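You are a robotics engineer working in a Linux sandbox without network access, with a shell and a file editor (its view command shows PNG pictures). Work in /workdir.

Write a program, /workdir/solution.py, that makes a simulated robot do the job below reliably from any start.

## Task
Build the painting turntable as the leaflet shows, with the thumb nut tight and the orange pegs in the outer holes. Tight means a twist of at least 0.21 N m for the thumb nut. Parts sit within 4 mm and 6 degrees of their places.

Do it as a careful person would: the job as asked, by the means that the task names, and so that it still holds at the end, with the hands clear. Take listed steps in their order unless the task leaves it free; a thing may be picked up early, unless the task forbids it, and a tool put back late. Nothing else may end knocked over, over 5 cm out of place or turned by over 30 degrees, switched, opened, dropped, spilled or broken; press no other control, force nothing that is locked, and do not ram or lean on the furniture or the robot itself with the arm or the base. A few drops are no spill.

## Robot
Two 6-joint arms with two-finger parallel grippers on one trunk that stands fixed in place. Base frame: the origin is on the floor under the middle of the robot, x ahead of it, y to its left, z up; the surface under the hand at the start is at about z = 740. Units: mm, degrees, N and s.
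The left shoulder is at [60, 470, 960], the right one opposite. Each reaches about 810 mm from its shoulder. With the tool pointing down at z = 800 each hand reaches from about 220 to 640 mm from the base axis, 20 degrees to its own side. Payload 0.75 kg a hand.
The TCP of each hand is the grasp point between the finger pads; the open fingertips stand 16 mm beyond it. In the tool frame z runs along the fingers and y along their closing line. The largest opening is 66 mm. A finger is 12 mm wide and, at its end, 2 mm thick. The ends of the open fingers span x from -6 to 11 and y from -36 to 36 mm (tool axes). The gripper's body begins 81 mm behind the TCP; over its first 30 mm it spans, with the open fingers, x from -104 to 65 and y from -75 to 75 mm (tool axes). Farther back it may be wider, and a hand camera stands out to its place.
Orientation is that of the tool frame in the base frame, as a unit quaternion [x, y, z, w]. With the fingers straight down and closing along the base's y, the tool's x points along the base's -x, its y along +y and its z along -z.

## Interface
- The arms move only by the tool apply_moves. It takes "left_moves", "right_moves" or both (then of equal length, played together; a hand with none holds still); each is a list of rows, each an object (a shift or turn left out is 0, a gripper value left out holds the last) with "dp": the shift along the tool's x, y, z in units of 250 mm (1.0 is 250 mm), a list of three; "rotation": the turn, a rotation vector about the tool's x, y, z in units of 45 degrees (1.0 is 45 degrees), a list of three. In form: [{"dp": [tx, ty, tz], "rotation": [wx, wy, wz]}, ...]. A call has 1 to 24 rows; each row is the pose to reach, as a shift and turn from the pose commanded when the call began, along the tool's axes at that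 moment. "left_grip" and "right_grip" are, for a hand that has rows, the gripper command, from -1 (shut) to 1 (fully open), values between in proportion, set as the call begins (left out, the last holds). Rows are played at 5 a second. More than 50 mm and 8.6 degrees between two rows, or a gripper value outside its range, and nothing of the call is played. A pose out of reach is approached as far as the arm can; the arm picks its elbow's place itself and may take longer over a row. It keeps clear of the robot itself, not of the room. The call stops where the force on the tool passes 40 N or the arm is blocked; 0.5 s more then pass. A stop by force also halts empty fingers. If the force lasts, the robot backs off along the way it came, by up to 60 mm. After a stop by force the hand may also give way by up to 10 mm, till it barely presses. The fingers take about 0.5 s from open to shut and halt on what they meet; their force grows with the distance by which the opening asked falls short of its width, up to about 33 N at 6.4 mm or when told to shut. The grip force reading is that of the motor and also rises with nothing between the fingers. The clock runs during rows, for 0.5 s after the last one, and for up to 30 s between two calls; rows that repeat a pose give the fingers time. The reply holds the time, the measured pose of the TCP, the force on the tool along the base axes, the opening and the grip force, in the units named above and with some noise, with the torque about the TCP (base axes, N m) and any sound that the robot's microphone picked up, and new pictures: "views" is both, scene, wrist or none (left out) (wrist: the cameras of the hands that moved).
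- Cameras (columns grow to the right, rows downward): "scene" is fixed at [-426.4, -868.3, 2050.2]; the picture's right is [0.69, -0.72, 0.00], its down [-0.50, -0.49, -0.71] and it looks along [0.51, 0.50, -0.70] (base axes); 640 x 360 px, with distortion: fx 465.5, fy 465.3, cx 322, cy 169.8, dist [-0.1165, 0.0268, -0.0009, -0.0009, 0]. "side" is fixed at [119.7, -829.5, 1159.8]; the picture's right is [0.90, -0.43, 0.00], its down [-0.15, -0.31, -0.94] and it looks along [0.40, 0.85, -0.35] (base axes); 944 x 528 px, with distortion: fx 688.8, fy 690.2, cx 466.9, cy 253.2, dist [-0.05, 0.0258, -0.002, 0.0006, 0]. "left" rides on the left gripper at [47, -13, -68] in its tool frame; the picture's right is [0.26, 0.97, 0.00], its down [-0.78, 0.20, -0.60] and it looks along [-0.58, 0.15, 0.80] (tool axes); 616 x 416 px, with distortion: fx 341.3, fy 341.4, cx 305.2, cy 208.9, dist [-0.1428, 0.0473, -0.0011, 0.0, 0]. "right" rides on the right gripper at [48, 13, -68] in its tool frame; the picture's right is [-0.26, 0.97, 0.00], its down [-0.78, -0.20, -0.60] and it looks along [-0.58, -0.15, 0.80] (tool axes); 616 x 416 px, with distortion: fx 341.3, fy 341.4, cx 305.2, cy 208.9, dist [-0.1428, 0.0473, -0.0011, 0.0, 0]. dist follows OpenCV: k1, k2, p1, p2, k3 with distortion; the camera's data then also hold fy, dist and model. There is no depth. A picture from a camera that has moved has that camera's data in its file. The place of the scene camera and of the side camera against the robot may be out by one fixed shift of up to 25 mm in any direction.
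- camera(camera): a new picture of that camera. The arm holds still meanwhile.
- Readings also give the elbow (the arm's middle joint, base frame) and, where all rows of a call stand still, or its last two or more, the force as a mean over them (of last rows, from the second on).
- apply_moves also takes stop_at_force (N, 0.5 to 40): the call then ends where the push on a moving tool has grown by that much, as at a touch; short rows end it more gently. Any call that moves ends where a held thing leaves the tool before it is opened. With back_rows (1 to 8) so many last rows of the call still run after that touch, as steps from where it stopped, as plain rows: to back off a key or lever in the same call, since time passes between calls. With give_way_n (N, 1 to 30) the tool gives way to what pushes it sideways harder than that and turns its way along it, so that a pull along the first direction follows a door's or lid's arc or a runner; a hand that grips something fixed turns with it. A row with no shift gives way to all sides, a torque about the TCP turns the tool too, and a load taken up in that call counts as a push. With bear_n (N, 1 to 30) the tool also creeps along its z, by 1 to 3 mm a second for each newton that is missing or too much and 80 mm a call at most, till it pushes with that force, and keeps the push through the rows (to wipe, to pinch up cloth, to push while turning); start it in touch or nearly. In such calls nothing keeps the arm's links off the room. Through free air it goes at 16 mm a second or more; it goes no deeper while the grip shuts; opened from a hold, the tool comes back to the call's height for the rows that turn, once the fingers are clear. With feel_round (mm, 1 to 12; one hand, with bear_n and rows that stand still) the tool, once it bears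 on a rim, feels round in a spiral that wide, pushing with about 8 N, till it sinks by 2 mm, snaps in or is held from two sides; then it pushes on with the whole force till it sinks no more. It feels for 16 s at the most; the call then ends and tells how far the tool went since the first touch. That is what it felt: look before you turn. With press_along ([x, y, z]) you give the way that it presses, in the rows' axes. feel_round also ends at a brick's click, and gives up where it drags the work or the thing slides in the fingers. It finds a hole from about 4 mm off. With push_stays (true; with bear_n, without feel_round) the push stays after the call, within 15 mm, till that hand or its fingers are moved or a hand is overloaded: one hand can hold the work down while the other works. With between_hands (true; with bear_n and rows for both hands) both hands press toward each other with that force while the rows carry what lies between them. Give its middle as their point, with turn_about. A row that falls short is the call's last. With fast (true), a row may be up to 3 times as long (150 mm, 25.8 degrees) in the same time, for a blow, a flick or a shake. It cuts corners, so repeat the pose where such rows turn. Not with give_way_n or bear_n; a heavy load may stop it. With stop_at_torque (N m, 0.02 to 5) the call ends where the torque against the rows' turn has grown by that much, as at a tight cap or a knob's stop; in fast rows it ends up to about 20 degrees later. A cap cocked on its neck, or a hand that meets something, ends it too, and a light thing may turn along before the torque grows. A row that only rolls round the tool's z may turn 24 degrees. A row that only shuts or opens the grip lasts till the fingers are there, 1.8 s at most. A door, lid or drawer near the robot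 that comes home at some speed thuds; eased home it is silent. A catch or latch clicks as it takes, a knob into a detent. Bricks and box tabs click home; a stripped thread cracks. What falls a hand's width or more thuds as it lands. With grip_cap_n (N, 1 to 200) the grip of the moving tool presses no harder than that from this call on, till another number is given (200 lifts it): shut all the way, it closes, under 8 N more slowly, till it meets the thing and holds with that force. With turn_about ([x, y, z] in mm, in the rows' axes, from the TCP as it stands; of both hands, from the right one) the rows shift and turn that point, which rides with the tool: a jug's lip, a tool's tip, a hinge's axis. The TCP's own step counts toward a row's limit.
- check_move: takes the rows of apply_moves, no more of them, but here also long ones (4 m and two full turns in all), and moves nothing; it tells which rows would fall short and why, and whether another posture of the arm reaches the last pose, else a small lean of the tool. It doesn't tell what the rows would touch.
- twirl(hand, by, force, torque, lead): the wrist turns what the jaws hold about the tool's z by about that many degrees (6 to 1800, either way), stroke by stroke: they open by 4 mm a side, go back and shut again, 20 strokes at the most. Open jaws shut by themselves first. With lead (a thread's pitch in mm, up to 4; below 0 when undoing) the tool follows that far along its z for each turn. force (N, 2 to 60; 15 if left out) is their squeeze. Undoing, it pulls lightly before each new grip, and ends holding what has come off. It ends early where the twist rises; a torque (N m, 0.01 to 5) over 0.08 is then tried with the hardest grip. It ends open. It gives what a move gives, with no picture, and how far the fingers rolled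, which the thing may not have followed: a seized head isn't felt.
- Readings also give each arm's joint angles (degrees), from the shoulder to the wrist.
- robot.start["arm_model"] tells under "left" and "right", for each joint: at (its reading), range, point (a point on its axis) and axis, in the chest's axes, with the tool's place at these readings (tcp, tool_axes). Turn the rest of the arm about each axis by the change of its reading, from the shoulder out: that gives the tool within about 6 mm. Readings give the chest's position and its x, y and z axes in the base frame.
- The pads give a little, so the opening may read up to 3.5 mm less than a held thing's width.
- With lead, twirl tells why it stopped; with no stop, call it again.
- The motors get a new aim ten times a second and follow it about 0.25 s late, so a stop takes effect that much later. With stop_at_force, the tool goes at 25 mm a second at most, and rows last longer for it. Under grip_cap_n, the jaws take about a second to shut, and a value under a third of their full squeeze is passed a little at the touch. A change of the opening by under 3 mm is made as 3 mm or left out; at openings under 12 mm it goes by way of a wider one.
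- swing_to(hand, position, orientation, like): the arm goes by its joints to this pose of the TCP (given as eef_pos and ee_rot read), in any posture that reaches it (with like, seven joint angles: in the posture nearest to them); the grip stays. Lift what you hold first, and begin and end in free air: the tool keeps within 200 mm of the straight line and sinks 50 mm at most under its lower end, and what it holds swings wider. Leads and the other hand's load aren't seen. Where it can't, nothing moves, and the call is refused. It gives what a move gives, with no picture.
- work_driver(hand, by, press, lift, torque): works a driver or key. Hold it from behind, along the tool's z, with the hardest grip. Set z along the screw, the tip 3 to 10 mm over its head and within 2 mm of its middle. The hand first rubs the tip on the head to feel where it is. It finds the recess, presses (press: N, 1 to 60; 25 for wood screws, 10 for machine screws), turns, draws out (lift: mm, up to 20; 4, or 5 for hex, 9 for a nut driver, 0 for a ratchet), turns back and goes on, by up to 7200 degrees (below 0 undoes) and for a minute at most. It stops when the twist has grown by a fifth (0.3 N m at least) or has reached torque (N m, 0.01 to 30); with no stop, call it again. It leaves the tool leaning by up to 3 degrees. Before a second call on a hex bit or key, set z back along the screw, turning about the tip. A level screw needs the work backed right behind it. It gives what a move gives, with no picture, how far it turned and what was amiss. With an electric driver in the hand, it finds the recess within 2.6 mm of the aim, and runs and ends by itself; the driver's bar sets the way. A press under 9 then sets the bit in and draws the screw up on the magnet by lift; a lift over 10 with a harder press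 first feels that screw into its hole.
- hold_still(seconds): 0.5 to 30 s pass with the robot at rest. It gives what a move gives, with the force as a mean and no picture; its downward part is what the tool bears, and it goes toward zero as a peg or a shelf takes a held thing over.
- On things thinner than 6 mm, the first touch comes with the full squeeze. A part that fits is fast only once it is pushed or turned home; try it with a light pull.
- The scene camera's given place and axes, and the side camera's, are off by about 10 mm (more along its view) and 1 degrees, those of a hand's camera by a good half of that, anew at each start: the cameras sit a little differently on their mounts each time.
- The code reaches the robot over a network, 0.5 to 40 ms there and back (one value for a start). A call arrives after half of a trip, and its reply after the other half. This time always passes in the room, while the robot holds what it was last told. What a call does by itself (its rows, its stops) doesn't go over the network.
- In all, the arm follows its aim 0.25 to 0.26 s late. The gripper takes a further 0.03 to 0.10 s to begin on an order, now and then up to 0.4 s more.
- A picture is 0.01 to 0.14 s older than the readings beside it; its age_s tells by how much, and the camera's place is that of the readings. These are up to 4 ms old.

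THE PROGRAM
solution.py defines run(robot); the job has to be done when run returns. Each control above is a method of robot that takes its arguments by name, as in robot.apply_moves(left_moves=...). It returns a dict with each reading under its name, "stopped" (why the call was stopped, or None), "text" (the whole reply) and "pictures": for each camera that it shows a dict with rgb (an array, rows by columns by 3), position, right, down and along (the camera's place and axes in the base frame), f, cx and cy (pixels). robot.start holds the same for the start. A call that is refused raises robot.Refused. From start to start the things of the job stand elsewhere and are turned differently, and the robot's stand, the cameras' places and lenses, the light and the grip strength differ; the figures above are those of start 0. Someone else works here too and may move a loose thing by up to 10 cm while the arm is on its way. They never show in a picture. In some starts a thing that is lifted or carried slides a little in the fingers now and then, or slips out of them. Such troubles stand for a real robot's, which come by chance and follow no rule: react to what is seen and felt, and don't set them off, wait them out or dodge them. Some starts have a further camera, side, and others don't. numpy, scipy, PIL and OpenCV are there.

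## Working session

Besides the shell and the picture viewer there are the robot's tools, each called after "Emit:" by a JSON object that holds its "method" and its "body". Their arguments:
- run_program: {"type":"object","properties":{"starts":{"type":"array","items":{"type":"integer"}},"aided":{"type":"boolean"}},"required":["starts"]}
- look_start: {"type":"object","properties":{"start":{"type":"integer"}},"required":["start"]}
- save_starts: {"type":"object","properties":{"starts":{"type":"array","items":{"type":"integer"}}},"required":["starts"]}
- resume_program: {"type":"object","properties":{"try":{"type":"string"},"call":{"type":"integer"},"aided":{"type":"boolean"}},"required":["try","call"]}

Start 0 reads:
time_s: 0.0
left_eef_pos: [340.9, 241.5, 1011.7]
left_ee_rot: [0.001, 1.0, 0.005, -0.005]
left_force: [-0.8, -1.0, -0.9]
left_ft_torque: [-0.03, 0.02, 0.01]
left_gripper_width: 65.9
left_gripper_force: 0.0
left_joint angles: [39.1, 1.8, 0.0, 97.2, -0.1, 82.0, 39.0]
left_elbow: [112.9, 426.8, 1257.9]
right_eef_pos: [337.3, -101.4, 1019.6]
right_ee_rot: [-0.003, 1.0, -0.005, -0.005]
right_force: [0.3, -0.3, -0.1]
right_ft_torque: [-0.01, -0.02, 0.01]
right_gripper_width: 65.9
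right_gripper_force: 0.1
right_joint angles: [53.0, 21.3, 0.0, 68.4, 0.1, 91.1, 52.6]
right_elbow: [159.0, -338.9, 1218.0]
chest position: [-0.2, -0.1, 960.1]
chest axes: [[1.0, -0.0002, 0.0], [0.0002, 1.0, 0.0], [0.0, 0.0, 1.0]]
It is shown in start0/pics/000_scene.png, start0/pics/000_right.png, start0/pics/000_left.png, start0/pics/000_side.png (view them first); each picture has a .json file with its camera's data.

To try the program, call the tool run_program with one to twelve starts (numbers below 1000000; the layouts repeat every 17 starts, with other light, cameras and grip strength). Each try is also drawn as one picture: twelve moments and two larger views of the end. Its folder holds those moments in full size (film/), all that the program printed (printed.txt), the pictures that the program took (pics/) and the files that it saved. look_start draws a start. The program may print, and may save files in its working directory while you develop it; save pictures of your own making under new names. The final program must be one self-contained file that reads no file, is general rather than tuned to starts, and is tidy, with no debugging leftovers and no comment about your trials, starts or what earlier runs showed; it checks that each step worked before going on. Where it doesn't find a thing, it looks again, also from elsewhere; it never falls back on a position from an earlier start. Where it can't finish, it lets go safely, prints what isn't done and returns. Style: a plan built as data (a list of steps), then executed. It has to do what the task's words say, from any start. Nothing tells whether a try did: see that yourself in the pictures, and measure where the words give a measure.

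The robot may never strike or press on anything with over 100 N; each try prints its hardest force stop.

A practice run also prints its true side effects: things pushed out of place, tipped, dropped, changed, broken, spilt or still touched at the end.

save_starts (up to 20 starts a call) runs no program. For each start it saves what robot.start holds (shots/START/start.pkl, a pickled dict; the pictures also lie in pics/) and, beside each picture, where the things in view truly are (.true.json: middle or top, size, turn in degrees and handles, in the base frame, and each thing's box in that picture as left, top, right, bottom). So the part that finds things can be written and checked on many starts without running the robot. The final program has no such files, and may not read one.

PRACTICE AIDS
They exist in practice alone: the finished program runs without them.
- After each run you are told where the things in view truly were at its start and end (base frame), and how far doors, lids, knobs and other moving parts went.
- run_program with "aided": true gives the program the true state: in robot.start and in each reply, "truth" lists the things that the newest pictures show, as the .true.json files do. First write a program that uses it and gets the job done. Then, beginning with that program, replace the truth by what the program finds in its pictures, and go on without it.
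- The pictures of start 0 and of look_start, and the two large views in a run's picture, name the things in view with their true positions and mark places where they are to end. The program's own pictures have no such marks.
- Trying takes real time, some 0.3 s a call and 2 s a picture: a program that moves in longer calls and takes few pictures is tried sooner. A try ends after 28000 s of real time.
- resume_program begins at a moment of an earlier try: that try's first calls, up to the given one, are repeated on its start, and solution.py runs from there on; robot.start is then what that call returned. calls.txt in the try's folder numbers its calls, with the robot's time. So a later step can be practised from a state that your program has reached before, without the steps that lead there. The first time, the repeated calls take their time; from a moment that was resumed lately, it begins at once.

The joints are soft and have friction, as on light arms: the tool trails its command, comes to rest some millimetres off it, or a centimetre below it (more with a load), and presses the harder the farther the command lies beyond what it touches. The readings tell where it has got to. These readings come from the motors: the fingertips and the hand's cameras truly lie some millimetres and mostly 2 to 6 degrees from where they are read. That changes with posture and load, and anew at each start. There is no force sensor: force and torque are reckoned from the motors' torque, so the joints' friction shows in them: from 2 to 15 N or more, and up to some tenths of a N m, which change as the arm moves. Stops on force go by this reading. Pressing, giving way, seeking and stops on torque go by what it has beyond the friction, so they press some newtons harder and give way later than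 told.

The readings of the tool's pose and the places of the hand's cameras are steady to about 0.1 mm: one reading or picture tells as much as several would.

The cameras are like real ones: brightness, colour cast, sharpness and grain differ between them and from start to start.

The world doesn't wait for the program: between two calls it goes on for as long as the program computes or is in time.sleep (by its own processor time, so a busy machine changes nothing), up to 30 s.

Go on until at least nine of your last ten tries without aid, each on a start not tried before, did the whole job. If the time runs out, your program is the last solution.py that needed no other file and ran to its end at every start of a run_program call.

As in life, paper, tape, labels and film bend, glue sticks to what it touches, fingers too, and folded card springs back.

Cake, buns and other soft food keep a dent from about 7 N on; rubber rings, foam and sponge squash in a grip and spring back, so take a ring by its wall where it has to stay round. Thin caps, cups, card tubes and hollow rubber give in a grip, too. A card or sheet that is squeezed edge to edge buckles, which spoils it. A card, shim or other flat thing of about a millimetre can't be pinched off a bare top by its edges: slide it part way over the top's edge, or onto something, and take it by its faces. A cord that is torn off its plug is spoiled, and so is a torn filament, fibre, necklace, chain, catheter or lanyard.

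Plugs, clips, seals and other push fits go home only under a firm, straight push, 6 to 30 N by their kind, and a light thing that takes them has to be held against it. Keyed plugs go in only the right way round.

```bash
cd /workdir; ls -laR . | head -50; cat start0/pics/*.json; nproc; free -g; python3 -c "import cv2, scipy, numpy; print(cv2.__version__, scipy.__version__, numpy.__version__)"; pip list 2>/dev/null
```

```text
.:
total 16
drwxr-xr-x  4 agent agent 4096 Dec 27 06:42 .
drwxr-xr-x 22 root  root  4096 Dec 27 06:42 ..
drwxr-xr-x  2 agent agent 4096 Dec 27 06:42 pics
drwxr-xr-x  3 agent agent 4096 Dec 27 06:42 start0

./pics:
total 8
drwxr-xr-x 2 agent agent 4096 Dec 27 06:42 .
drwxr-xr-x 4 agent agent 4096 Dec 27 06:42 ..

./start0:
total 12
drwxr-xr-x 3 agent agent 4096 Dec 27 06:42 .
drwxr-xr-x 4 agent agent 4096 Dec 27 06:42 ..
drwxr-xr-x 2 agent agent 4096 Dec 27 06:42 pics

./start0/pics:
total 1524
drwxr-xr-x 2 agent agent   4096 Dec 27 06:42 .
drwxr-xr-x 3 agent agent   4096 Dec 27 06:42 ..
-rw-r--r-- 1 agent agent    271 Jan  1  1970 000_left.json
-rw-r--r-- 1 agent agent 345369 Jan  1  1970 000_left.png
-rw-r--r-- 1 agent agent    274 Jan  1  1970 000_right.json
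-rw-r--r-- 1 agent agent 363514 Jan  1  1970 000_right.png
-rw-r--r-- 1 agent agent    277 Jan  1  1970 000_scene.json
-rw-r--r-- 1 agent agent 299096 Jan  1  1970 000_scene.png
-rw-r--r-- 1 agent agent    273 Jan  1  1970 000_side.json
-rw-r--r-- 1 agent agent 517784 Jan  1  1970 000_side.png
{"position": [294.3, 227.3, 1079.4], "right": [-0.2545, 0.967, 0.0125], "down": [0.7815, 0.1979, 0.5918], "along": [0.5697, 0.1603, -0.8061], "f": 341.3, "cx": 305.2, "cy": 208.9, "fy": 341.4, "dist": [-0.1428, 0.0473, -0.0011, 0.0, 0], "model": "radial", "age_s": 0.093}{"position": [290.6, -89.2, 1088.5], "right": [0.2493, 0.9683, -0.0131], "down": [0.7821, -0.1934, 0.5925], "along": [0.5712, -0.1579, -0.8055], "f": 341.3, "cx": 305.2, "cy": 208.9, "fy": 341.4, "dist": [-0.1428, 0.0473, -0.0011, 0.0, 0], "model": "radial", "age_s": 0.111}{"position": [-426.4, -868.3, 2050.2], "right": [0.6944, -0.7195, 0.0], "down": [-0.5045, -0.4869, -0.713], "along": [0.5131, 0.4952, -0.7011], "f": 465.5, "cx": 322.0, "cy": 169.8, "fy": 465.3, "dist": [-0.1165, 0.0268, -0.0009, -0.0009, 0], "model": "radial", "age_s": 0.097}{"position": [119.7, -829.5, 1159.8], "right": [0.9035, -0.4286, 0.0], "down": [-0.1488, -0.3137, -0.9378], "along": [0.4019, 0.8473, -0.3472], "f": 688.8, "cx": 466.9, "cy": 253.2, "fy": 690.2, "dist": [-0.05, 0.0258, -0.002, 0.0006, 0], "model": "radial", "age_s": 0.098}2
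               total        used        free      shared  buff/cache   available
Mem:               3           0           3           0           0           3
Swap:              0           0           0
4.12.0 1.16.1 2.3.5
```

View /workdir/start0/pics/000_scene.png

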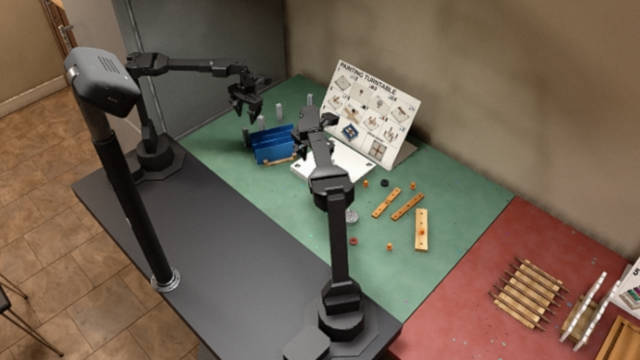

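View /workdir/start0/pics/000_side.png

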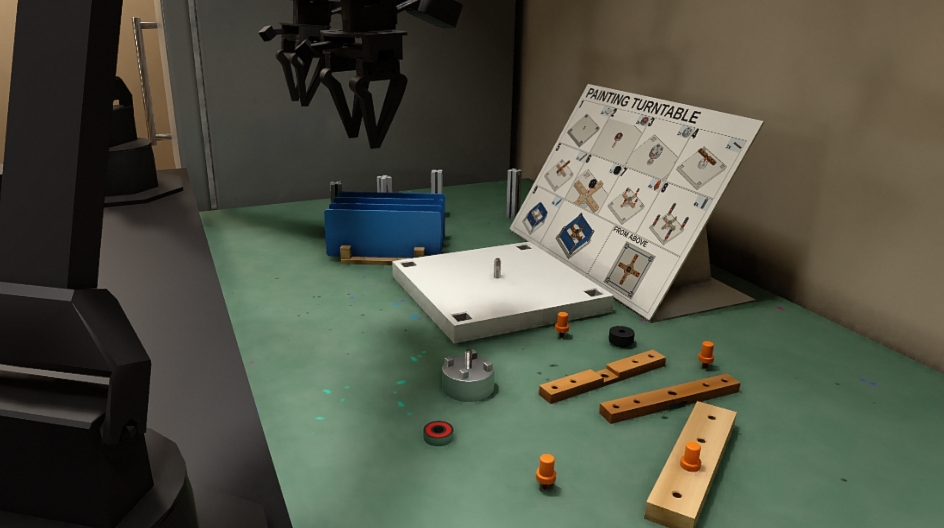

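View /workdir/start0/pics/000_left.png

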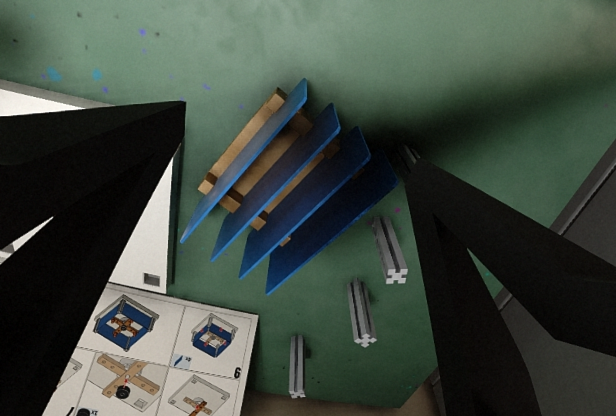

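View /workdir/start0/pics/000_right.png

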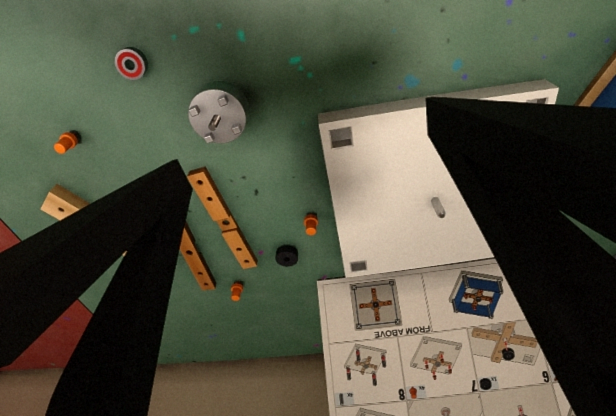

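Emit:
{"method": "look_start", "body": {"start": 0}}

```text
time_s: 0.0
left_eef_pos: [340.9, 241.5, 1011.7]
left_ee_rot: [0.001, 1.0, 0.005, -0.005]
left_force: [-0.8, -1.0, -0.9]
left_ft_torque: [-0.03, 0.02, 0.01]
left_gripper_width: 65.9
left_gripper_force: 0.0
left_joint angles: [39.1, 1.8, 0.0, 97.2, -0.1, 82.0, 39.0]
left_elbow: [112.9, 426.8, 1257.9]
right_eef_pos: [337.3, -101.4, 1019.6]
right_ee_rot: [-0.003, 1.0, -0.005, -0.005]
right_force: [0.3, -0.3, -0.1]
right_ft_torque: [-0.01, -0.02, 0.01]
right_gripper_width: 65.9
right_gripper_force: 0.1
right_joint angles: [53.0, 21.3, 0.0, 68.4, 0.1, 91.1, 52.6]
right_elbow: [159.0, -338.9, 1218.0]
chest position: [-0.2, -0.1, 960.1]
chest axes: [[1.0, -0.0002, 0.0], [0.0002, 1.0, 0.0], [0.0, 0.0, 1.0]]
pictures: runs/001_start0/pics/000_scene.png, runs/001_start0/pics/000_right.png, runs/001_start0/pics/000_left.png, runs/001_start0/pics/000_side.png
```

Emit:
{"method": "save_starts", "body": {"starts": [0,1,2,3,4,5,6,7,8,9,10,11,12,13,14,15,16]}}

```text
shots/0: start.pkl, 
shots/1: start.pkl, 
shots/2: start.pkl, 
shots/3: start.pkl, pics/000_scene.true.json, pics/000_right.true.json, pics/000_left.true.json, pics/000_side.true.json
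shots/4: start.pkl, pics/000_scene.true.json, pics/000_right.true.json, pics/000_left.true.json, pics/000_side.true.json
shots/5: start.pkl, pics/000_scene.true.json, pics/000_right.true.json, pics/000_left.true.json, pics/000_side.true.json
shots/6: start.pkl, 
shots/7: start.pkl, 
shots/8: start.pkl, 
shots/9: start.pkl, pics/000_scene.true.json, pics/000_right.true.json, pics/000_left.true.json, pics/000_side.true.json
shots/10: start.pkl, 
shots/11: start.pkl, 
shots/12: start.pkl, pics/000_scene.true.json, pics/000_right.true.json, pics/000_left.true.json, pics/000_side.true.json
shots/13: start.pkl, pics/000_scene.true.json, pics/000_right.true.json, pics/000_left.true.json, pics/000_side.true.json
shots/14: start.pkl, 
shots/15: start.pkl, 
shots/16: start.pkl, 
```

```bash
cd /workdir; ls -R shots | head -120; ls -R runs; cat shots/3/pics/000_scene.true.json
```

```text
shots:
0
1
10
11
12
13
14
15
16
2
3
4
5
6
7
8
9

shots/0:
pics
start.pkl

shots/0/pics:
000_left.json
000_left.png
000_right.json
000_right.png
000_scene.json
000_scene.png
000_side.json
000_side.png

shots/1:
pics
start.pkl

shots/1/pics:
000_left.json
000_left.png
000_right.json
000_right.png
000_scene.json
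000_scene.png
000_side.json
000_side.png

shots/10:
pics
start.pkl

shots/10/pics:
000_left.json
000_left.png
000_right.json
000_right.png
000_scene.json
000_scene.png
000_side.json
000_side.png

shots/11:
pics
start.pkl

shots/11/pics:
000_left.json
000_left.png
000_right.json
000_right.png
000_scene.json
000_scene.png
000_side.json
000_side.png

shots/12:
pics
start.pkl

shots/12/pics:
000_left.json
000_left.png
000_left.true.json
000_right.json
000_right.png
000_right.true.json
000_scene.json
000_scene.png
000_scene.true.json
000_side.json
000_side.png
000_side.true.json

shots/13:
pics
start.pkl

shots/13/pics:
000_left.json
000_left.png
000_left.true.json
000_right.json
000_right.png
000_right.true.json
000_scene.json
000_scene.png
000_scene.true.json
000_side.json
000_side.png
000_side.true.json

shots/14:
pics
start.pkl

shots/14/pics:
000_left.json
000_left.png
000_right.json
000_right.png
runs:
001_start0

runs/001_start0:
pics

runs/001_start0/pics:
000_left.json
000_left.png
000_right.json
000_right.png
000_scene.json
000_scene.png
000_side.json
000_side.png
{"time_s": 0.0, "things": [{"name": "ball bearing", "centre": [384.0, -469.0, 744.0], "size": [30.0, 30.0, 9.0], "yaw": 37.0, "tilt": 0, "foot_top_z": [740.0, 749.0], "box": [321, 284, 334, 298]}, {"name": "turntable hub", "centre": [537.0, -248.0, 764.0], "size": [58.0, 58.0, 48.0], "yaw": -6.0, "tilt": 0, "foot_top_z": [740.0, 788.0], "box": [339, 195, 360, 218]}, {"name": "cross arm", "centre": [554.0, -316.0, 746.0], "size": [170.0, 22.0, 12.0], "yaw": -2.0, "tilt": 0, "foot_top_z": [740.0, 752.0], "box": [334, 212, 395, 237]}, {"name": "cross arm", "centre": [610.0, -369.0, 746.0], "size": [170.0, 22.0, 12.0], "yaw": -2.0, "tilt": 180, "foot_top_z": [740.0, 752.0], "box": [362, 221, 424, 246]}, {"name":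 "canvas peg", "centre": [425.0, -310.0, 756.0], "size": [18.0, 18.0, 33.0], "yaw": 44.0, "tilt": 0, "foot_top_z": [740.0, 773.0], "box": [316, 228, 323, 238]}, {"name": "grooved post", "centre": [368.0, 333.0, 788.0], "size": [20.0, 20.0, 96.0], "yaw": -104.0, "tilt": 0, "foot_top_z": [740.0, 836.0], "box": [232, 82, 242, 109]}, {"name": "splash panel", "centre": [507.0, 270.0, 788.0], "size": [188.0, 3.0, 80.0], "yaw": 15.0, "tilt": 0, "foot_top_z": [748.0, 828.0], "box": [264, 80, 303, 98]}, {"name": "canvas peg", "centre": [548.0, -425.0, 763.0], "size": [18.0, 18.0, 33.0], "yaw": -90.0, "tilt": 0, "foot_top_z": [747.0, 780.0], "box": [378, 247, 386, 257]}, {"name": "grooved post", "centre": [584.0, 369.0, 788.0], "size": [20.0, 20.0, 96.0], "yaw": -82.0, "tilt": 0, "foot_top_z": [740.0, 836.0]}, {"name": "splash panel", "centre": [517.0, 235.0, 788.0], "size": [188.0, 3.0, 80.0], "yaw": 15.0, "tilt": 0, "foot_top_z": [748.0, 828.0], "box": [264, 84, 310, 116]}, {"name": "canvas peg", "centre": [593.0, -426.0, 763.0], "size": [18.0, 18.0, 33.0], "yaw": -90.0, "tilt": 0, "foot_top_z": [747.0, 780.0], "box": [394, 241, 401, 251]}, {"name": "grooved post", "centre": [721.0, 258.0, 788.0], "size": [20.0, 20.0, 96.0], "yaw": -94.0, "tilt": 0, "foot_top_z": [740.0, 836.0], "box": [336, 74, 344, 100]}, {"name": "splash panel", "centre": [526.0, 201.0, 788.0], "size": [188.0, 3.0, 80.0], "yaw": 15.0, "tilt": 0, "foot_top_z": [748.0, 828.0], "box": [269, 88, 315, 126]}, {"name": "canvas peg", "centre": [558.0, -186.0, 756.0], "size": [18.0, 18.0, 33.0], "yaw": 151.0, "tilt": 0, "foot_top_z": [740.0, 773.0], "box": [344, 184, 351, 193]}, {"name": "grooved post", "centre": [785.0, 309.0, 788.0], "size": [20.0, 20.0, 96.0], "yaw": -77.0, "tilt": 0, "foot_top_z": [740.0, 836.0],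 "box": [346, 63, 355, 89]}, {"name": "splash panel", "centre": [536.0, 166.0, 788.0], "size": [188.0, 3.0, 80.0], "yaw": 15.0, "tilt": 0, "foot_top_z": [748.0, 828.0], "box": [274, 93, 322, 132]}]}
```

View /workdir/runs/001_start0/pics/000_side.png

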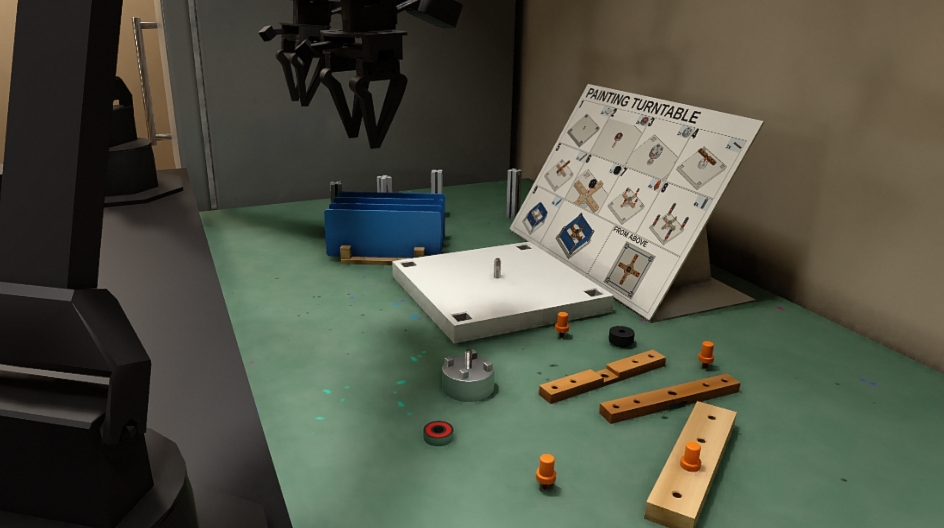

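```bash
cd /workdir; for s in 3 4 5 9 12 13; do echo == $s; python3 - <<EOF
import json
seen={}
for c in ['scene','side','left','right']:
    try: d=json.load(open('shots/$s/pics/000_%s.true.json'%c))
    except Exception as e: print(c,e); continue
    for k in d:
        if k not in('things','time_s'): print(c,k,d[k])
    for t in d['things']:
        t.pop('box',None)
        seen[(t['name'],tuple(t['centre']))]=t
for k in sorted(seen): print(seen[k])
EOF
done; ls shots/*/pics | grep -c side.png; python3 - <<EOF
import pickle
d=pickle.load(open('shots/3/start.pkl','rb'))
for k,v in d.items():
    if k=='pictures':
        for c,p in v.items(): print(c,{a:(b if a!='rgb' else b.shape) for a,b in p.items()})
    else: print(k,repr(v))
EOF
```

```text
== 3
{'name': 'ball bearing', 'centre': [384.0, -469.0, 744.0], 'size': [30.0, 30.0, 9.0], 'yaw': 37.0, 'tilt': 0, 'foot_top_z': [740.0, 749.0]}
{'name': 'canvas peg', 'centre': [425.0, -310.0, 756.0], 'size': [18.0, 18.0, 33.0], 'yaw': 44.0, 'tilt': 0, 'foot_top_z': [740.0, 773.0]}
{'name': 'canvas peg', 'centre': [548.0, -425.0, 763.0], 'size': [18.0, 18.0, 33.0], 'yaw': -90.0, 'tilt': 0, 'foot_top_z': [747.0, 780.0]}
{'name': 'canvas peg', 'centre': [558.0, -186.0, 756.0], 'size': [18.0, 18.0, 33.0], 'yaw': 151.0, 'tilt': 0, 'foot_top_z': [740.0, 773.0]}
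{'name': 'canvas peg', 'centre': [593.0, -426.0, 763.0], 'size': [18.0, 18.0, 33.0], 'yaw': -90.0, 'tilt': 0, 'foot_top_z': [747.0, 780.0]}
{'name': 'cross arm', 'centre': [554.0, -316.0, 746.0], 'size': [170.0, 22.0, 12.0], 'yaw': -2.0, 'tilt': 0, 'foot_top_z': [740.0, 752.0]}
{'name': 'cross arm', 'centre': [610.0, -369.0, 746.0], 'size': [170.0, 22.0, 12.0], 'yaw': -2.0, 'tilt': 180, 'foot_top_z': [740.0, 752.0]}
{'name': 'grooved post', 'centre': [368.0, 333.0, 788.0], 'size': [20.0, 20.0, 96.0], 'yaw': -104.0, 'tilt': 0, 'foot_top_z': [740.0, 836.0]}
{'name': 'grooved post', 'centre': [584.0, 369.0, 788.0], 'size': [20.0, 20.0, 96.0], 'yaw': -82.0, 'tilt': 0, 'foot_top_z': [740.0, 836.0]}
{'name': 'grooved post', 'centre': [721.0, 258.0, 788.0], 'size': [20.0, 20.0, 96.0], 'yaw': -94.0, 'tilt': 0, 'foot_top_z': [740.0, 836.0]}
{'name': 'grooved post', 'centre': [785.0, 309.0, 788.0], 'size': [20.0, 20.0, 96.0], 'yaw': -77.0, 'tilt': 0, 'foot_top_z': [740.0, 836.0]}
{'name': 'splash panel', 'centre': [507.0, 270.0, 788.0], 'size': [188.0, 3.0, 80.0], 'yaw': 15.0, 'tilt': 0, 'foot_top_z': [748.0, 828.0]}
{'name': 'splash panel', 'centre': [517.0, 235.0, 788.0], 'size': [188.0, 3.0, 80.0], 'yaw': 15.0, 'tilt': 0, 'foot_top_z': [748.0, 828.0]}
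{'name': 'splash panel', 'centre': [526.0, 201.0, 788.0], 'size': [188.0, 3.0, 80.0], 'yaw': 15.0, 'tilt': 0, 'foot_top_z': [748.0, 828.0]}
{'name': 'splash panel', 'centre': [536.0, 166.0, 788.0], 'size': [188.0, 3.0, 80.0], 'yaw': 15.0, 'tilt': 0, 'foot_top_z': [748.0, 828.0]}
{'name': 'turntable hub', 'centre': [537.0, -248.0, 764.0], 'size': [58.0, 58.0, 48.0], 'yaw': -6.0, 'tilt': 0, 'foot_top_z': [740.0, 788.0]}
== 4
{'name': 'ball bearing', 'centre': [288.0, -122.0, 744.0], 'size': [30.0, 30.0, 9.0], 'yaw': 82.0, 'tilt': 0, 'foot_top_z': [740.0, 749.0]}
{'name': 'canvas peg', 'centre': [431.0, -376.0, 756.0], 'size': [18.0, 18.0, 33.0], 'yaw': -69.0, 'tilt': 0, 'foot_top_z': [740.0, 773.0]}
{'name': 'canvas peg', 'centre': [571.0, -336.0, 749.0], 'size': [18.0, 18.0, 33.0], 'yaw': -170.0, 'tilt': 99, 'foot_top_z': [734.0, 764.0]}
{'name': 'canvas peg', 'centre': [700.0, -221.0, 756.0], 'size': [18.0, 18.0, 33.0], 'yaw': -45.0, 'tilt': 0, 'foot_top_z': [740.0, 773.0]}
{'name': 'canvas peg', 'centre': [755.0, -328.0, 756.0], 'size': [18.0, 18.0, 33.0], 'yaw': 135.0, 'tilt': 0, 'foot_top_z': [740.0, 773.0]}
{'name': 'cross arm', 'centre': [485.0, -211.0, 746.0], 'size': [170.0, 22.0, 12.0], 'yaw': 2.0, 'tilt': 0, 'foot_top_z': [740.0, 752.0]}
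{'name': 'cross arm', 'centre': [571.0, -277.0, 746.0], 'size': [170.0, 22.0, 12.0], 'yaw': -10.0, 'tilt': 180, 'foot_top_z': [740.0, 752.0]}
{'name': 'grooved post', 'centre': [447.0, 337.0, 788.0], 'size': [20.0, 20.0, 96.0], 'yaw': -90.0, 'tilt': 0, 'foot_top_z': [740.0, 836.0]}
{'name': 'grooved post', 'centre': [473.0, 398.0, 788.0], 'size': [20.0, 20.0, 96.0], 'yaw': -79.0, 'tilt': 0, 'foot_top_z': [740.0, 836.0]}
{'name': 'grooved post', 'centre': [545.0, 433.0, 788.0], 'size': [20.0, 20.0, 96.0], 'yaw': -126.0, 'tilt': 0, 'foot_top_z': [740.0, 836.0]}
{'name': 'grooved post', 'centre': [701.0, 337.0, 788.0], 'size': [20.0, 20.0, 96.0], 'yaw': -69.0, 'tilt': 0, 'foot_top_z': [740.0, 836.0]}
{'name': 'splash panel', 'centre': [490.0, 250.0, 788.0], 'size': [188.0, 3.0, 80.0], 'yaw': 0.0, 'tilt': 0, 'foot_top_z': [748.0, 828.0]}
{'name': 'splash panel', 'centre': [490.0, 286.0, 788.0], 'size': [188.0, 3.0, 80.0], 'yaw': 0.0, 'tilt': 0, 'foot_top_z': [748.0, 828.0]}
{'name': 'splash panel', 'centre': [491.0, 178.0, 788.0], 'size': [188.0, 3.0, 80.0], 'yaw': 0.0, 'tilt': 0, 'foot_top_z': [748.0, 828.0]}
{'name': 'splash panel', 'centre': [491.0, 214.0, 788.0], 'size': [188.0, 3.0, 80.0], 'yaw': 0.0, 'tilt': 0, 'foot_top_z': [748.0, 828.0]}
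{'name': 'turntable hub', 'centre': [613.0, -492.0, 764.0], 'size': [58.0, 58.0, 48.0], 'yaw': -126.0, 'tilt': 0, 'foot_top_z': [740.0, 788.0]}
== 5
{'name': 'ball bearing', 'centre': [398.0, 79.0, 744.0], 'size': [30.0, 30.0, 9.0], 'yaw': 139.0, 'tilt': 0, 'foot_top_z': [740.0, 749.0]}
{'name': 'canvas peg', 'centre': [411.0, -319.0, 756.0], 'size': [18.0, 18.0, 33.0], 'yaw': 104.0, 'tilt': 0, 'foot_top_z': [740.0, 773.0]}
{'name': 'canvas peg', 'centre': [418.0, -372.0, 756.0], 'size': [18.0, 18.0, 33.0], 'yaw': -11.0, 'tilt': 0, 'foot_top_z': [740.0, 773.0]}
{'name': 'canvas peg', 'centre': [549.0, -140.0, 756.0], 'size': [18.0, 18.0, 33.0], 'yaw': -7.0, 'tilt': 0, 'foot_top_z': [740.0, 773.0]}
{'name': 'canvas peg', 'centre': [637.0, -160.0, 756.0], 'size': [18.0, 18.0, 33.0], 'yaw': -155.0, 'tilt': 0, 'foot_top_z': [740.0, 773.0]}
{'name': 'cross arm', 'centre': [452.0, -211.0, 746.0], 'size': [170.0, 22.0, 12.0], 'yaw': -19.0, 'tilt': 0, 'foot_top_z': [740.0, 752.0]}
{'name': 'cross arm', 'centre': [682.0, -297.0, 746.0], 'size': [170.0, 22.0, 12.0], 'yaw': -15.0, 'tilt': 180, 'foot_top_z': [740.0, 752.0]}
{'name': 'grooved post', 'centre': [458.0, 407.0, 788.0], 'size': [20.0, 20.0, 96.0], 'yaw': -81.0, 'tilt': 0, 'foot_top_z': [740.0, 836.0]}
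{'name': 'grooved post', 'centre': [624.0, 318.0, 788.0], 'size': [20.0, 20.0, 96.0], 'yaw': -72.0, 'tilt': 0, 'foot_top_z': [740.0, 836.0]}
{'name': 'grooved post', 'centre': [654.0, 420.0, 788.0], 'size': [20.0, 20.0, 96.0], 'yaw': -106.0, 'tilt': 0, 'foot_top_z': [740.0, 836.0]}
{'name': 'grooved post', 'centre': [659.0, 256.0, 788.0], 'size': [20.0, 20.0, 96.0], 'yaw': -86.0, 'tilt': 0, 'foot_top_z': [740.0, 836.0]}
{'name': 'splash panel', 'centre': [471.0, 308.0, 788.0], 'size': [188.0, 3.0, 80.0], 'yaw': 11.0, 'tilt': 0, 'foot_top_z': [748.0, 828.0]}
{'name': 'splash panel', 'centre': [478.0, 273.0, 788.0], 'size': [188.0, 3.0, 80.0], 'yaw': 11.0, 'tilt': 0, 'foot_top_z': [748.0, 828.0]}
{'name': 'splash panel', 'centre': [485.0, 237.0, 788.0], 'size': [188.0, 3.0, 80.0], 'yaw': 11.0, 'tilt': 0, 'foot_top_z': [748.0, 828.0]}
{'name': 'splash panel', 'centre': [491.0, 202.0, 788.0], 'size': [188.0, 3.0, 80.0], 'yaw': 11.0, 'tilt': 0, 'foot_top_z': [748.0, 828.0]}
{'name': 'turntable hub', 'centre': [290.0, -99.0, 764.0], 'size': [58.0, 58.0, 48.0], 'yaw': -37.0, 'tilt': 0, 'foot_top_z': [740.0, 788.0]}
== 9
{'name': 'ball bearing', 'centre': [311.0, -164.0, 744.0], 'size': [30.0, 30.0, 9.0], 'yaw': 114.0, 'tilt': 0, 'foot_top_z': [740.0, 749.0]}
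{'name': 'canvas peg', 'centre': [381.0, -346.0, 756.0], 'size': [18.0, 18.0, 33.0], 'yaw': -3.0, 'tilt': 0, 'foot_top_z': [740.0, 773.0]}
{'name': 'canvas peg', 'centre': [529.0, -364.0, 749.0], 'size': [18.0, 18.0, 33.0], 'yaw': 6.0, 'tilt': 99, 'foot_top_z': [734.0, 764.0]}
{'name': 'canvas peg', 'centre': [637.0, -382.0, 749.0], 'size': [18.0, 18.0, 33.0], 'yaw': 165.0, 'tilt': 99, 'foot_top_z': [734.0, 764.0]}
{'name': 'canvas peg', 'centre': [736.0, -231.0, 756.0], 'size': [18.0, 18.0, 33.0], 'yaw': -67.0, 'tilt': 0, 'foot_top_z': [740.0, 773.0]}
{'name': 'cross arm', 'centre': [543.0, -306.0, 746.0], 'size': [170.0, 22.0, 12.0], 'yaw': 4.0, 'tilt': 180, 'foot_top_z': [740.0, 752.0]}
{'name': 'cross arm', 'centre': [614.0, -210.0, 746.0], 'size': [170.0, 22.0, 12.0], 'yaw': 34.0, 'tilt': 0, 'foot_top_z': [740.0, 752.0]}
{'name': 'grooved post', 'centre': [422.0, 382.0, 788.0], 'size': [20.0, 20.0, 96.0], 'yaw': -67.0, 'tilt': 0, 'foot_top_z': [740.0, 836.0]}
{'name': 'grooved post', 'centre': [617.0, 316.0, 788.0], 'size': [20.0, 20.0, 96.0], 'yaw': -111.0, 'tilt': 0, 'foot_top_z': [740.0, 836.0]}
{'name': 'grooved post', 'centre': [672.0, 425.0, 788.0], 'size': [20.0, 20.0, 96.0], 'yaw': -93.0, 'tilt': 0, 'foot_top_z': [740.0, 836.0]}
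{'name': 'grooved post', 'centre': [700.0, 269.0, 788.0], 'size': [20.0, 20.0, 96.0], 'yaw': -57.0, 'tilt': 0, 'foot_top_z': [740.0, 836.0]}
{'name': 'splash panel', 'centre': [468.0, 285.0, 788.0], 'size': [188.0, 3.0, 80.0], 'yaw': 2.0, 'tilt': 0, 'foot_top_z': [748.0, 828.0]}
{'name': 'splash panel', 'centre': [469.0, 249.0, 788.0], 'size': [188.0, 3.0, 80.0], 'yaw': 2.0, 'tilt': 0, 'foot_top_z': [748.0, 828.0]}
{'name': 'splash panel', 'centre': [471.0, 213.0, 788.0], 'size': [188.0, 3.0, 80.0], 'yaw': 2.0, 'tilt': 0, 'foot_top_z': [748.0, 828.0]}
{'name': 'splash panel', 'centre': [472.0, 177.0, 788.0], 'size': [188.0, 3.0, 80.0], 'yaw': 2.0, 'tilt': 0, 'foot_top_z': [748.0, 828.0]}
{'name': 'turntable hub', 'centre': [333.0, -82.0, 764.0], 'size': [58.0, 58.0, 48.0], 'yaw': -73.0, 'tilt': 0, 'foot_top_z': [740.0, 788.0]}
== 12
{'name': 'ball bearing', 'centre': [573.0, -480.0, 744.0], 'size': [30.0, 30.0, 9.0], 'yaw': 76.0, 'tilt': 0, 'foot_top_z': [740.0, 749.0]}
{'name': 'canvas peg', 'centre': [298.0, -71.0, 756.0], 'size': [18.0, 18.0, 33.0], 'yaw': -95.0, 'tilt': 0, 'foot_top_z': [740.0, 773.0]}
{'name': 'canvas peg', 'centre': [461.0, -412.0, 763.0], 'size': [18.0, 18.0, 33.0], 'yaw': -88.0, 'tilt': 0, 'foot_top_z': [747.0, 780.0]}
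{'name': 'canvas peg', 'centre': [506.0, -410.0, 763.0], 'size': [18.0, 18.0, 33.0], 'yaw': -88.0, 'tilt': 0, 'foot_top_z': [747.0, 780.0]}
{'name': 'canvas peg', 'centre': [660.0, -444.0, 756.0], 'size': [18.0, 18.0, 33.0], 'yaw': 113.0, 'tilt': 0, 'foot_top_z': [740.0, 773.0]}
{'name': 'cross arm', 'centre': [410.0, -261.0, 746.0], 'size': [170.0, 22.0, 12.0], 'yaw': 2.0, 'tilt': 0, 'foot_top_z': [740.0, 752.0]}
{'name': 'cross arm', 'centre': [607.0, -292.0, 746.0], 'size': [170.0, 22.0, 12.0], 'yaw': 26.0, 'tilt': 180, 'foot_top_z': [740.0, 752.0]}
{'name': 'grooved post', 'centre': [398.0, 323.0, 788.0], 'size': [20.0, 20.0, 96.0], 'yaw': -71.0, 'tilt': 0, 'foot_top_z': [740.0, 836.0]}
{'name': 'grooved post', 'centre': [498.0, 406.0, 788.0], 'size': [20.0, 20.0, 96.0], 'yaw': -122.0, 'tilt': 0, 'foot_top_z': [740.0, 836.0]}
{'name': 'grooved post', 'centre': [727.0, 326.0, 788.0], 'size': [20.0, 20.0, 96.0], 'yaw': -121.0, 'tilt': 0, 'foot_top_z': [740.0, 836.0]}
{'name': 'grooved post', 'centre': [728.0, 381.0, 788.0], 'size': [20.0, 20.0, 96.0], 'yaw': -58.0, 'tilt': 0, 'foot_top_z': [740.0, 836.0]}
{'name': 'splash panel', 'centre': [555.0, 193.0, 788.0], 'size': [188.0, 3.0, 80.0], 'yaw': -15.0, 'tilt': 0, 'foot_top_z': [748.0, 828.0]}
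{'name': 'splash panel', 'centre': [565.0, 227.0, 788.0], 'size': [188.0, 3.0, 80.0], 'yaw': -15.0, 'tilt': 0, 'foot_top_z': [748.0, 828.0]}
{'name': 'splash panel', 'centre': [574.0, 262.0, 788.0], 'size': [188.0, 3.0, 80.0], 'yaw': -15.0, 'tilt': 0, 'foot_top_z': [748.0, 828.0]}
{'name': 'splash panel', 'centre': [584.0, 297.0, 788.0], 'size': [188.0, 3.0, 80.0], 'yaw': -15.0, 'tilt': 0, 'foot_top_z': [748.0, 828.0]}
{'name': 'turntable hub', 'centre': [381.0, -58.0, 764.0], 'size': [58.0, 58.0, 48.0], 'yaw': -10.0, 'tilt': 0, 'foot_top_z': [740.0, 788.0]}
== 13
{'name': 'ball bearing', 'centre': [632.0, -272.0, 744.0], 'size': [30.0, 30.0, 9.0], 'yaw': -168.0, 'tilt': 0, 'foot_top_z': [740.0, 749.0]}
{'name': 'canvas peg', 'centre': [423.0, -450.0, 756.0], 'size': [18.0, 18.0, 33.0], 'yaw': 109.0, 'tilt': 0, 'foot_top_z': [740.0, 773.0]}
{'name': 'canvas peg', 'centre': [540.0, -415.0, 763.0], 'size': [18.0, 18.0, 33.0], 'yaw': -81.0, 'tilt': 0, 'foot_top_z': [747.0, 780.0]}
{'name': 'canvas peg', 'centre': [627.0, -155.0, 756.0], 'size': [18.0, 18.0, 33.0], 'yaw': -114.0, 'tilt': 0, 'foot_top_z': [740.0, 773.0]}
{'name': 'canvas peg', 'centre': [643.0, -348.0, 749.0], 'size': [18.0, 18.0, 33.0], 'yaw': 11.0, 'tilt': 99, 'foot_top_z': [734.0, 764.0]}
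{'name': 'cross arm', 'centre': [501.0, -176.0, 746.0], 'size': [170.0, 22.0, 12.0], 'yaw': 166.0, 'tilt': 0, 'foot_top_z': [740.0, 752.0]}
{'name': 'cross arm', 'centre': [571.0, -327.0, 746.0], 'size': [170.0, 22.0, 12.0], 'yaw': 6.0, 'tilt': 180, 'foot_top_z': [740.0, 752.0]}
{'name': 'grooved post', 'centre': [516.0, 436.0, 788.0], 'size': [20.0, 20.0, 96.0], 'yaw': -107.0, 'tilt': 0, 'foot_top_z': [740.0, 836.0]}
{'name': 'grooved post', 'centre': [553.0, 362.0, 788.0], 'size': [20.0, 20.0, 96.0], 'yaw': -80.0, 'tilt': 0, 'foot_top_z': [740.0, 836.0]}
{'name': 'grooved post', 'centre': [598.0, 272.0, 788.0], 'size': [20.0, 20.0, 96.0], 'yaw': -82.0, 'tilt': 0, 'foot_top_z': [740.0, 836.0]}
{'name': 'grooved post', 'centre': [793.0, 334.0, 788.0], 'size': [20.0, 20.0, 96.0], 'yaw': -52.0, 'tilt': 0, 'foot_top_z': [740.0, 836.0]}
{'name': 'splash panel', 'centre': [452.0, 189.0, 788.0], 'size': [188.0, 3.0, 80.0], 'yaw': -9.0, 'tilt': 0, 'foot_top_z': [748.0, 828.0]}
{'name': 'splash panel', 'centre': [457.0, 224.0, 788.0], 'size': [188.0, 3.0, 80.0], 'yaw': -9.0, 'tilt': 0, 'foot_top_z': [748.0, 828.0]}
{'name': 'splash panel', 'centre': [463.0, 260.0, 788.0], 'size': [188.0, 3.0, 80.0], 'yaw': -9.0, 'tilt': 0, 'foot_top_z': [748.0, 828.0]}
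{'name': 'splash panel', 'centre': [468.0, 296.0, 788.0], 'size': [188.0, 3.0, 80.0], 'yaw': -9.0, 'tilt': 0, 'foot_top_z': [748.0, 828.0]}
{'name': 'turntable hub', 'centre': [331.0, -176.0, 764.0], 'size': [58.0, 58.0, 48.0], 'yaw': -155.0, 'tilt': 0, 'foot_top_z': [740.0, 788.0]}
17
stopped None
text 'time_s: 0.0\nleft_eef_pos: [274.7, 89.8, 1061.8]\nleft_ee_rot: [0.002, 1.0, 0.007, -0.004]\nleft_force: [0.2, 0.3, -0.5]\nleft_ft_torque: [-0.01, -0.01, 0.02]\nleft_gripper_width: 66.0\nleft_gripper_force: 0.0\nleft_joint angles: [60.6, 16.3, 0.0, 67.9, 0.0, 96.7, 60.3]\nleft_elbow: [130.1, 347.0, 1230.9]\nright_eef_pos: [322.7, -142.6, 1033.3]\nright_ee_rot: [-0.002, 1.0, -0.006, -0.004]\nright_force: [0.6, 0.1, 0.1]\nright_ft_torque: [0.01, 0.01, 0.01]\nright_gripper_width: 66.0\nright_gripper_force: 0.1\nright_joint angles: [51.2, 12.5, 0.0, 78.9, 0.0, 89.5, 51.0]\nright_elbow: [137.1, -374.1, 1240.0]\nchest position: [0.1, 0.2, 959.9]\nchest axes: [[1.0, -0.0002, 0.0], [0.0002, 1.0, 0.0], [0.0, 0.0, 1.0]]'
time_s 0.0
left_eef_pos [274.7, 89.8, 1061.8]
left_ee_rot [0.002, 1.0, 0.007, -0.004]
left_force [0.2, 0.3, -0.5]
left_ft_torque [-0.01, -0.01, 0.02]
left_gripper_width 66.0
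left_gripper_force 0.0
left_joint angles [60.6, 16.3, 0.0, 67.9, 0.0, 96.7, 60.3]
left_elbow [130.1, 347.0, 1230.9]
right_eef_pos [322.7, -142.6, 1033.3]
right_ee_rot [-0.002, 1.0, -0.006, -0.004]
right_force [0.6, 0.1, 0.1]
right_ft_torque [0.01, 0.01, 0.01]
right_gripper_width 66.0
right_gripper_force 0.1
right_joint angles [51.2, 12.5, 0.0, 78.9, 0.0, 89.5, 51.0]
right_elbow [137.1, -374.1, 1240.0]
chest position [0.1, 0.2, 959.9]
chest axes [[1.0, -0.0002, 0.0], [0.0002, 1.0, 0.0], [0.0, 0.0, 1.0]]
scene {'position': array([  144.6, -1027.9,  1716.8]), 'right': array([ 0.9377, -0.3475,  0.    ]), 'down': array([-0.2338, -0.6309, -0.7398]), 'along': array([ 0.2571,  0.6937, -0.6729]), 'f': 465.5, 'cx': 322.0, 'cy': 169.8, 'fy': 465.3, 'dist': array([-0.1165,  0.0268, -0.0009, -0.0009,  0.    ]), 'model': 'radial', 'age_s': 0.023, 'rgb': (360, 640, 3)}
right {'position': array([ 274.2, -129.5, 1100.3]), 'right': array([ 0.2524,  0.9676, -0.0132]), 'down': array([ 0.7813, -0.1956,  0.5926]), 'along': array([ 0.5708, -0.1599, -0.8053]), 'f': 341.3, 'cx': 305.2, 'cy': 208.9, 'fy': 341.4, 'dist': array([-0.1428,  0.0473, -0.0011,  0.    ,  0.    ]), 'model': 'radial', 'age_s': 0.041, 'rgb': (416, 616, 3)}
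left {'position': array([ 228.2,   75.5, 1129.6]), 'right': array([-0.2525,  0.9675,  0.0155]), 'down': array([0.78  , 0.1941, 0.5949]), 'along': array([ 0.5725,  0.1623, -0.8037]), 'f': 341.3, 'cx': 305.2, 'cy': 208.9, 'fy': 341.4, 'dist': array([-0.1428,  0.0473, -0.0011,  0.    ,  0.    ]), 'model': 'radial', 'age_s': 0.025, 'rgb': (416, 616, 3)}
side {'position': array([  43.2,  707.1, 1293. ]), 'right': array([-0.7859, -0.6183,  0.    ]), 'down': array([-0.2971,  0.3776, -0.877 ]), 'along': array([ 0.5423, -0.6892, -0.4805]), 'f': 681.1, 'cx': 466.9, 'cy': 253.2, 'fy': 682.5, 'dist': array([-0.05  ,  0.0258, -0.002 ,  0.0006,  0.    ]), 'model': 'radial', 'age_s': 0.016, 'rgb': (528, 944, 3)}
arm_model {'left': {'at': [60.57, 16.3, 0.0, 67.89, -0.02, 96.73, 60.34], 'range': [[-175.0, 175.0], [-104.0, 70.0], [0.0, 0.0], [2.0, 178.0], [-175.0, 175.0], [-105.0, 126.0], [-175.0, 175.0]], 'point': [[60.0, 470.0, -48.0], [60.0, 470.0, 0.0], [60.0, 470.0, 0.0], [129.4, 346.9, 271.2], [227.2, 173.6, 291.5], [276.1, 86.9, 301.6], [275.3, 88.4, 196.9]], 'axis': [[0.0, 0.0, -1.0], [0.871, 0.4913, 0.0], [0.0, 0.0, 0.0], [0.871, 0.4913, 0.0], [-0.4888, 0.8665, -0.1013], [0.871, 0.4913, 0.0004], [0.0075, -0.0142, 0.9999]], 'slides': [False, False, False, False, False, False, False], 'tcp': [274.6, 89.8, 101.9], 'tool_axes': [[-1.0, 0.0031, 0.0068], [0.0032, 0.9999, 0.0141], [-0.0068, 0.0142, -0.9999]]}, 'right': {'at': [51.24, 12.46, 0.0, 78.91, 0.01, 89.51, 50.99], 'range': [[-175.0, 175.0], [-104.0, 70.0], [0.0, 0.0], [2.0, 178.0], [-175.0, 175.0], [-105.0, 126.0], [-175.0, 175.0]], 'point': [[60.0, -470.0, -48.1], [60.0, -470.0, 0.0], [60.0, -470.0, 0.0], [136.9, -374.2, 280.1], [262.1, -218.3, 275.3], [324.7, -140.3, 272.9], [323.7, -141.6, 168.2]], 'axis': [[0.0, 0.0, 1.0],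 [-0.7798, 0.626, 0.0], [0.0, 0.0, 0.0], [-0.7798, 0.626, 0.0], [0.6258, 0.7796, -0.0238], [-0.7798, 0.626, 0.0002], [-0.0097, -0.0118, -0.9999]], 'slides': [False, False, False, False, False, False, False], 'tcp': [322.8, -142.7, 73.2], 'tool_axes': [[-1.0, -0.0036, 0.0089], [-0.0037, 0.9999, -0.0117], [-0.0089, -0.0118, -0.9999]]}}
```

```bash
cd /workdir; mkdir -p tmp; python3 - <<EOF
import cv2, numpy as np
ims=[cv2.imread(f'shots/{s}/pics/000_scene.png') for s in range(17)]
print([i.shape for i in ims])
ims=[cv2.resize(i,(640,360)) for i in ims]
for s,i in enumerate(ims): cv2.putText(i,str(s),(10,30),0,1,(0,255,255),2)
ims.append(ims[0]*0)
cv2.imwrite('tmp/a.png',np.vstack([np.hstack(ims[i*3:i*3+3]) for i in range(3)]))
cv2.imwrite('tmp/b.png',np.vstack([np.hstack(ims[i*3:i*3+3]) for i in range(3,6)]))
EOF
```

```text
[(360, 640, 3), (360, 640, 3), (360, 640, 3), (360, 640, 3), (360, 640, 3), (360, 640, 3), (360, 640, 3), (360, 640, 3), (360, 640, 3), (360, 640, 3), (360, 640, 3), (360, 640, 3), (360, 640, 3), (360, 640, 3), (360, 640, 3), (360, 640, 3), (360, 640, 3)]
```

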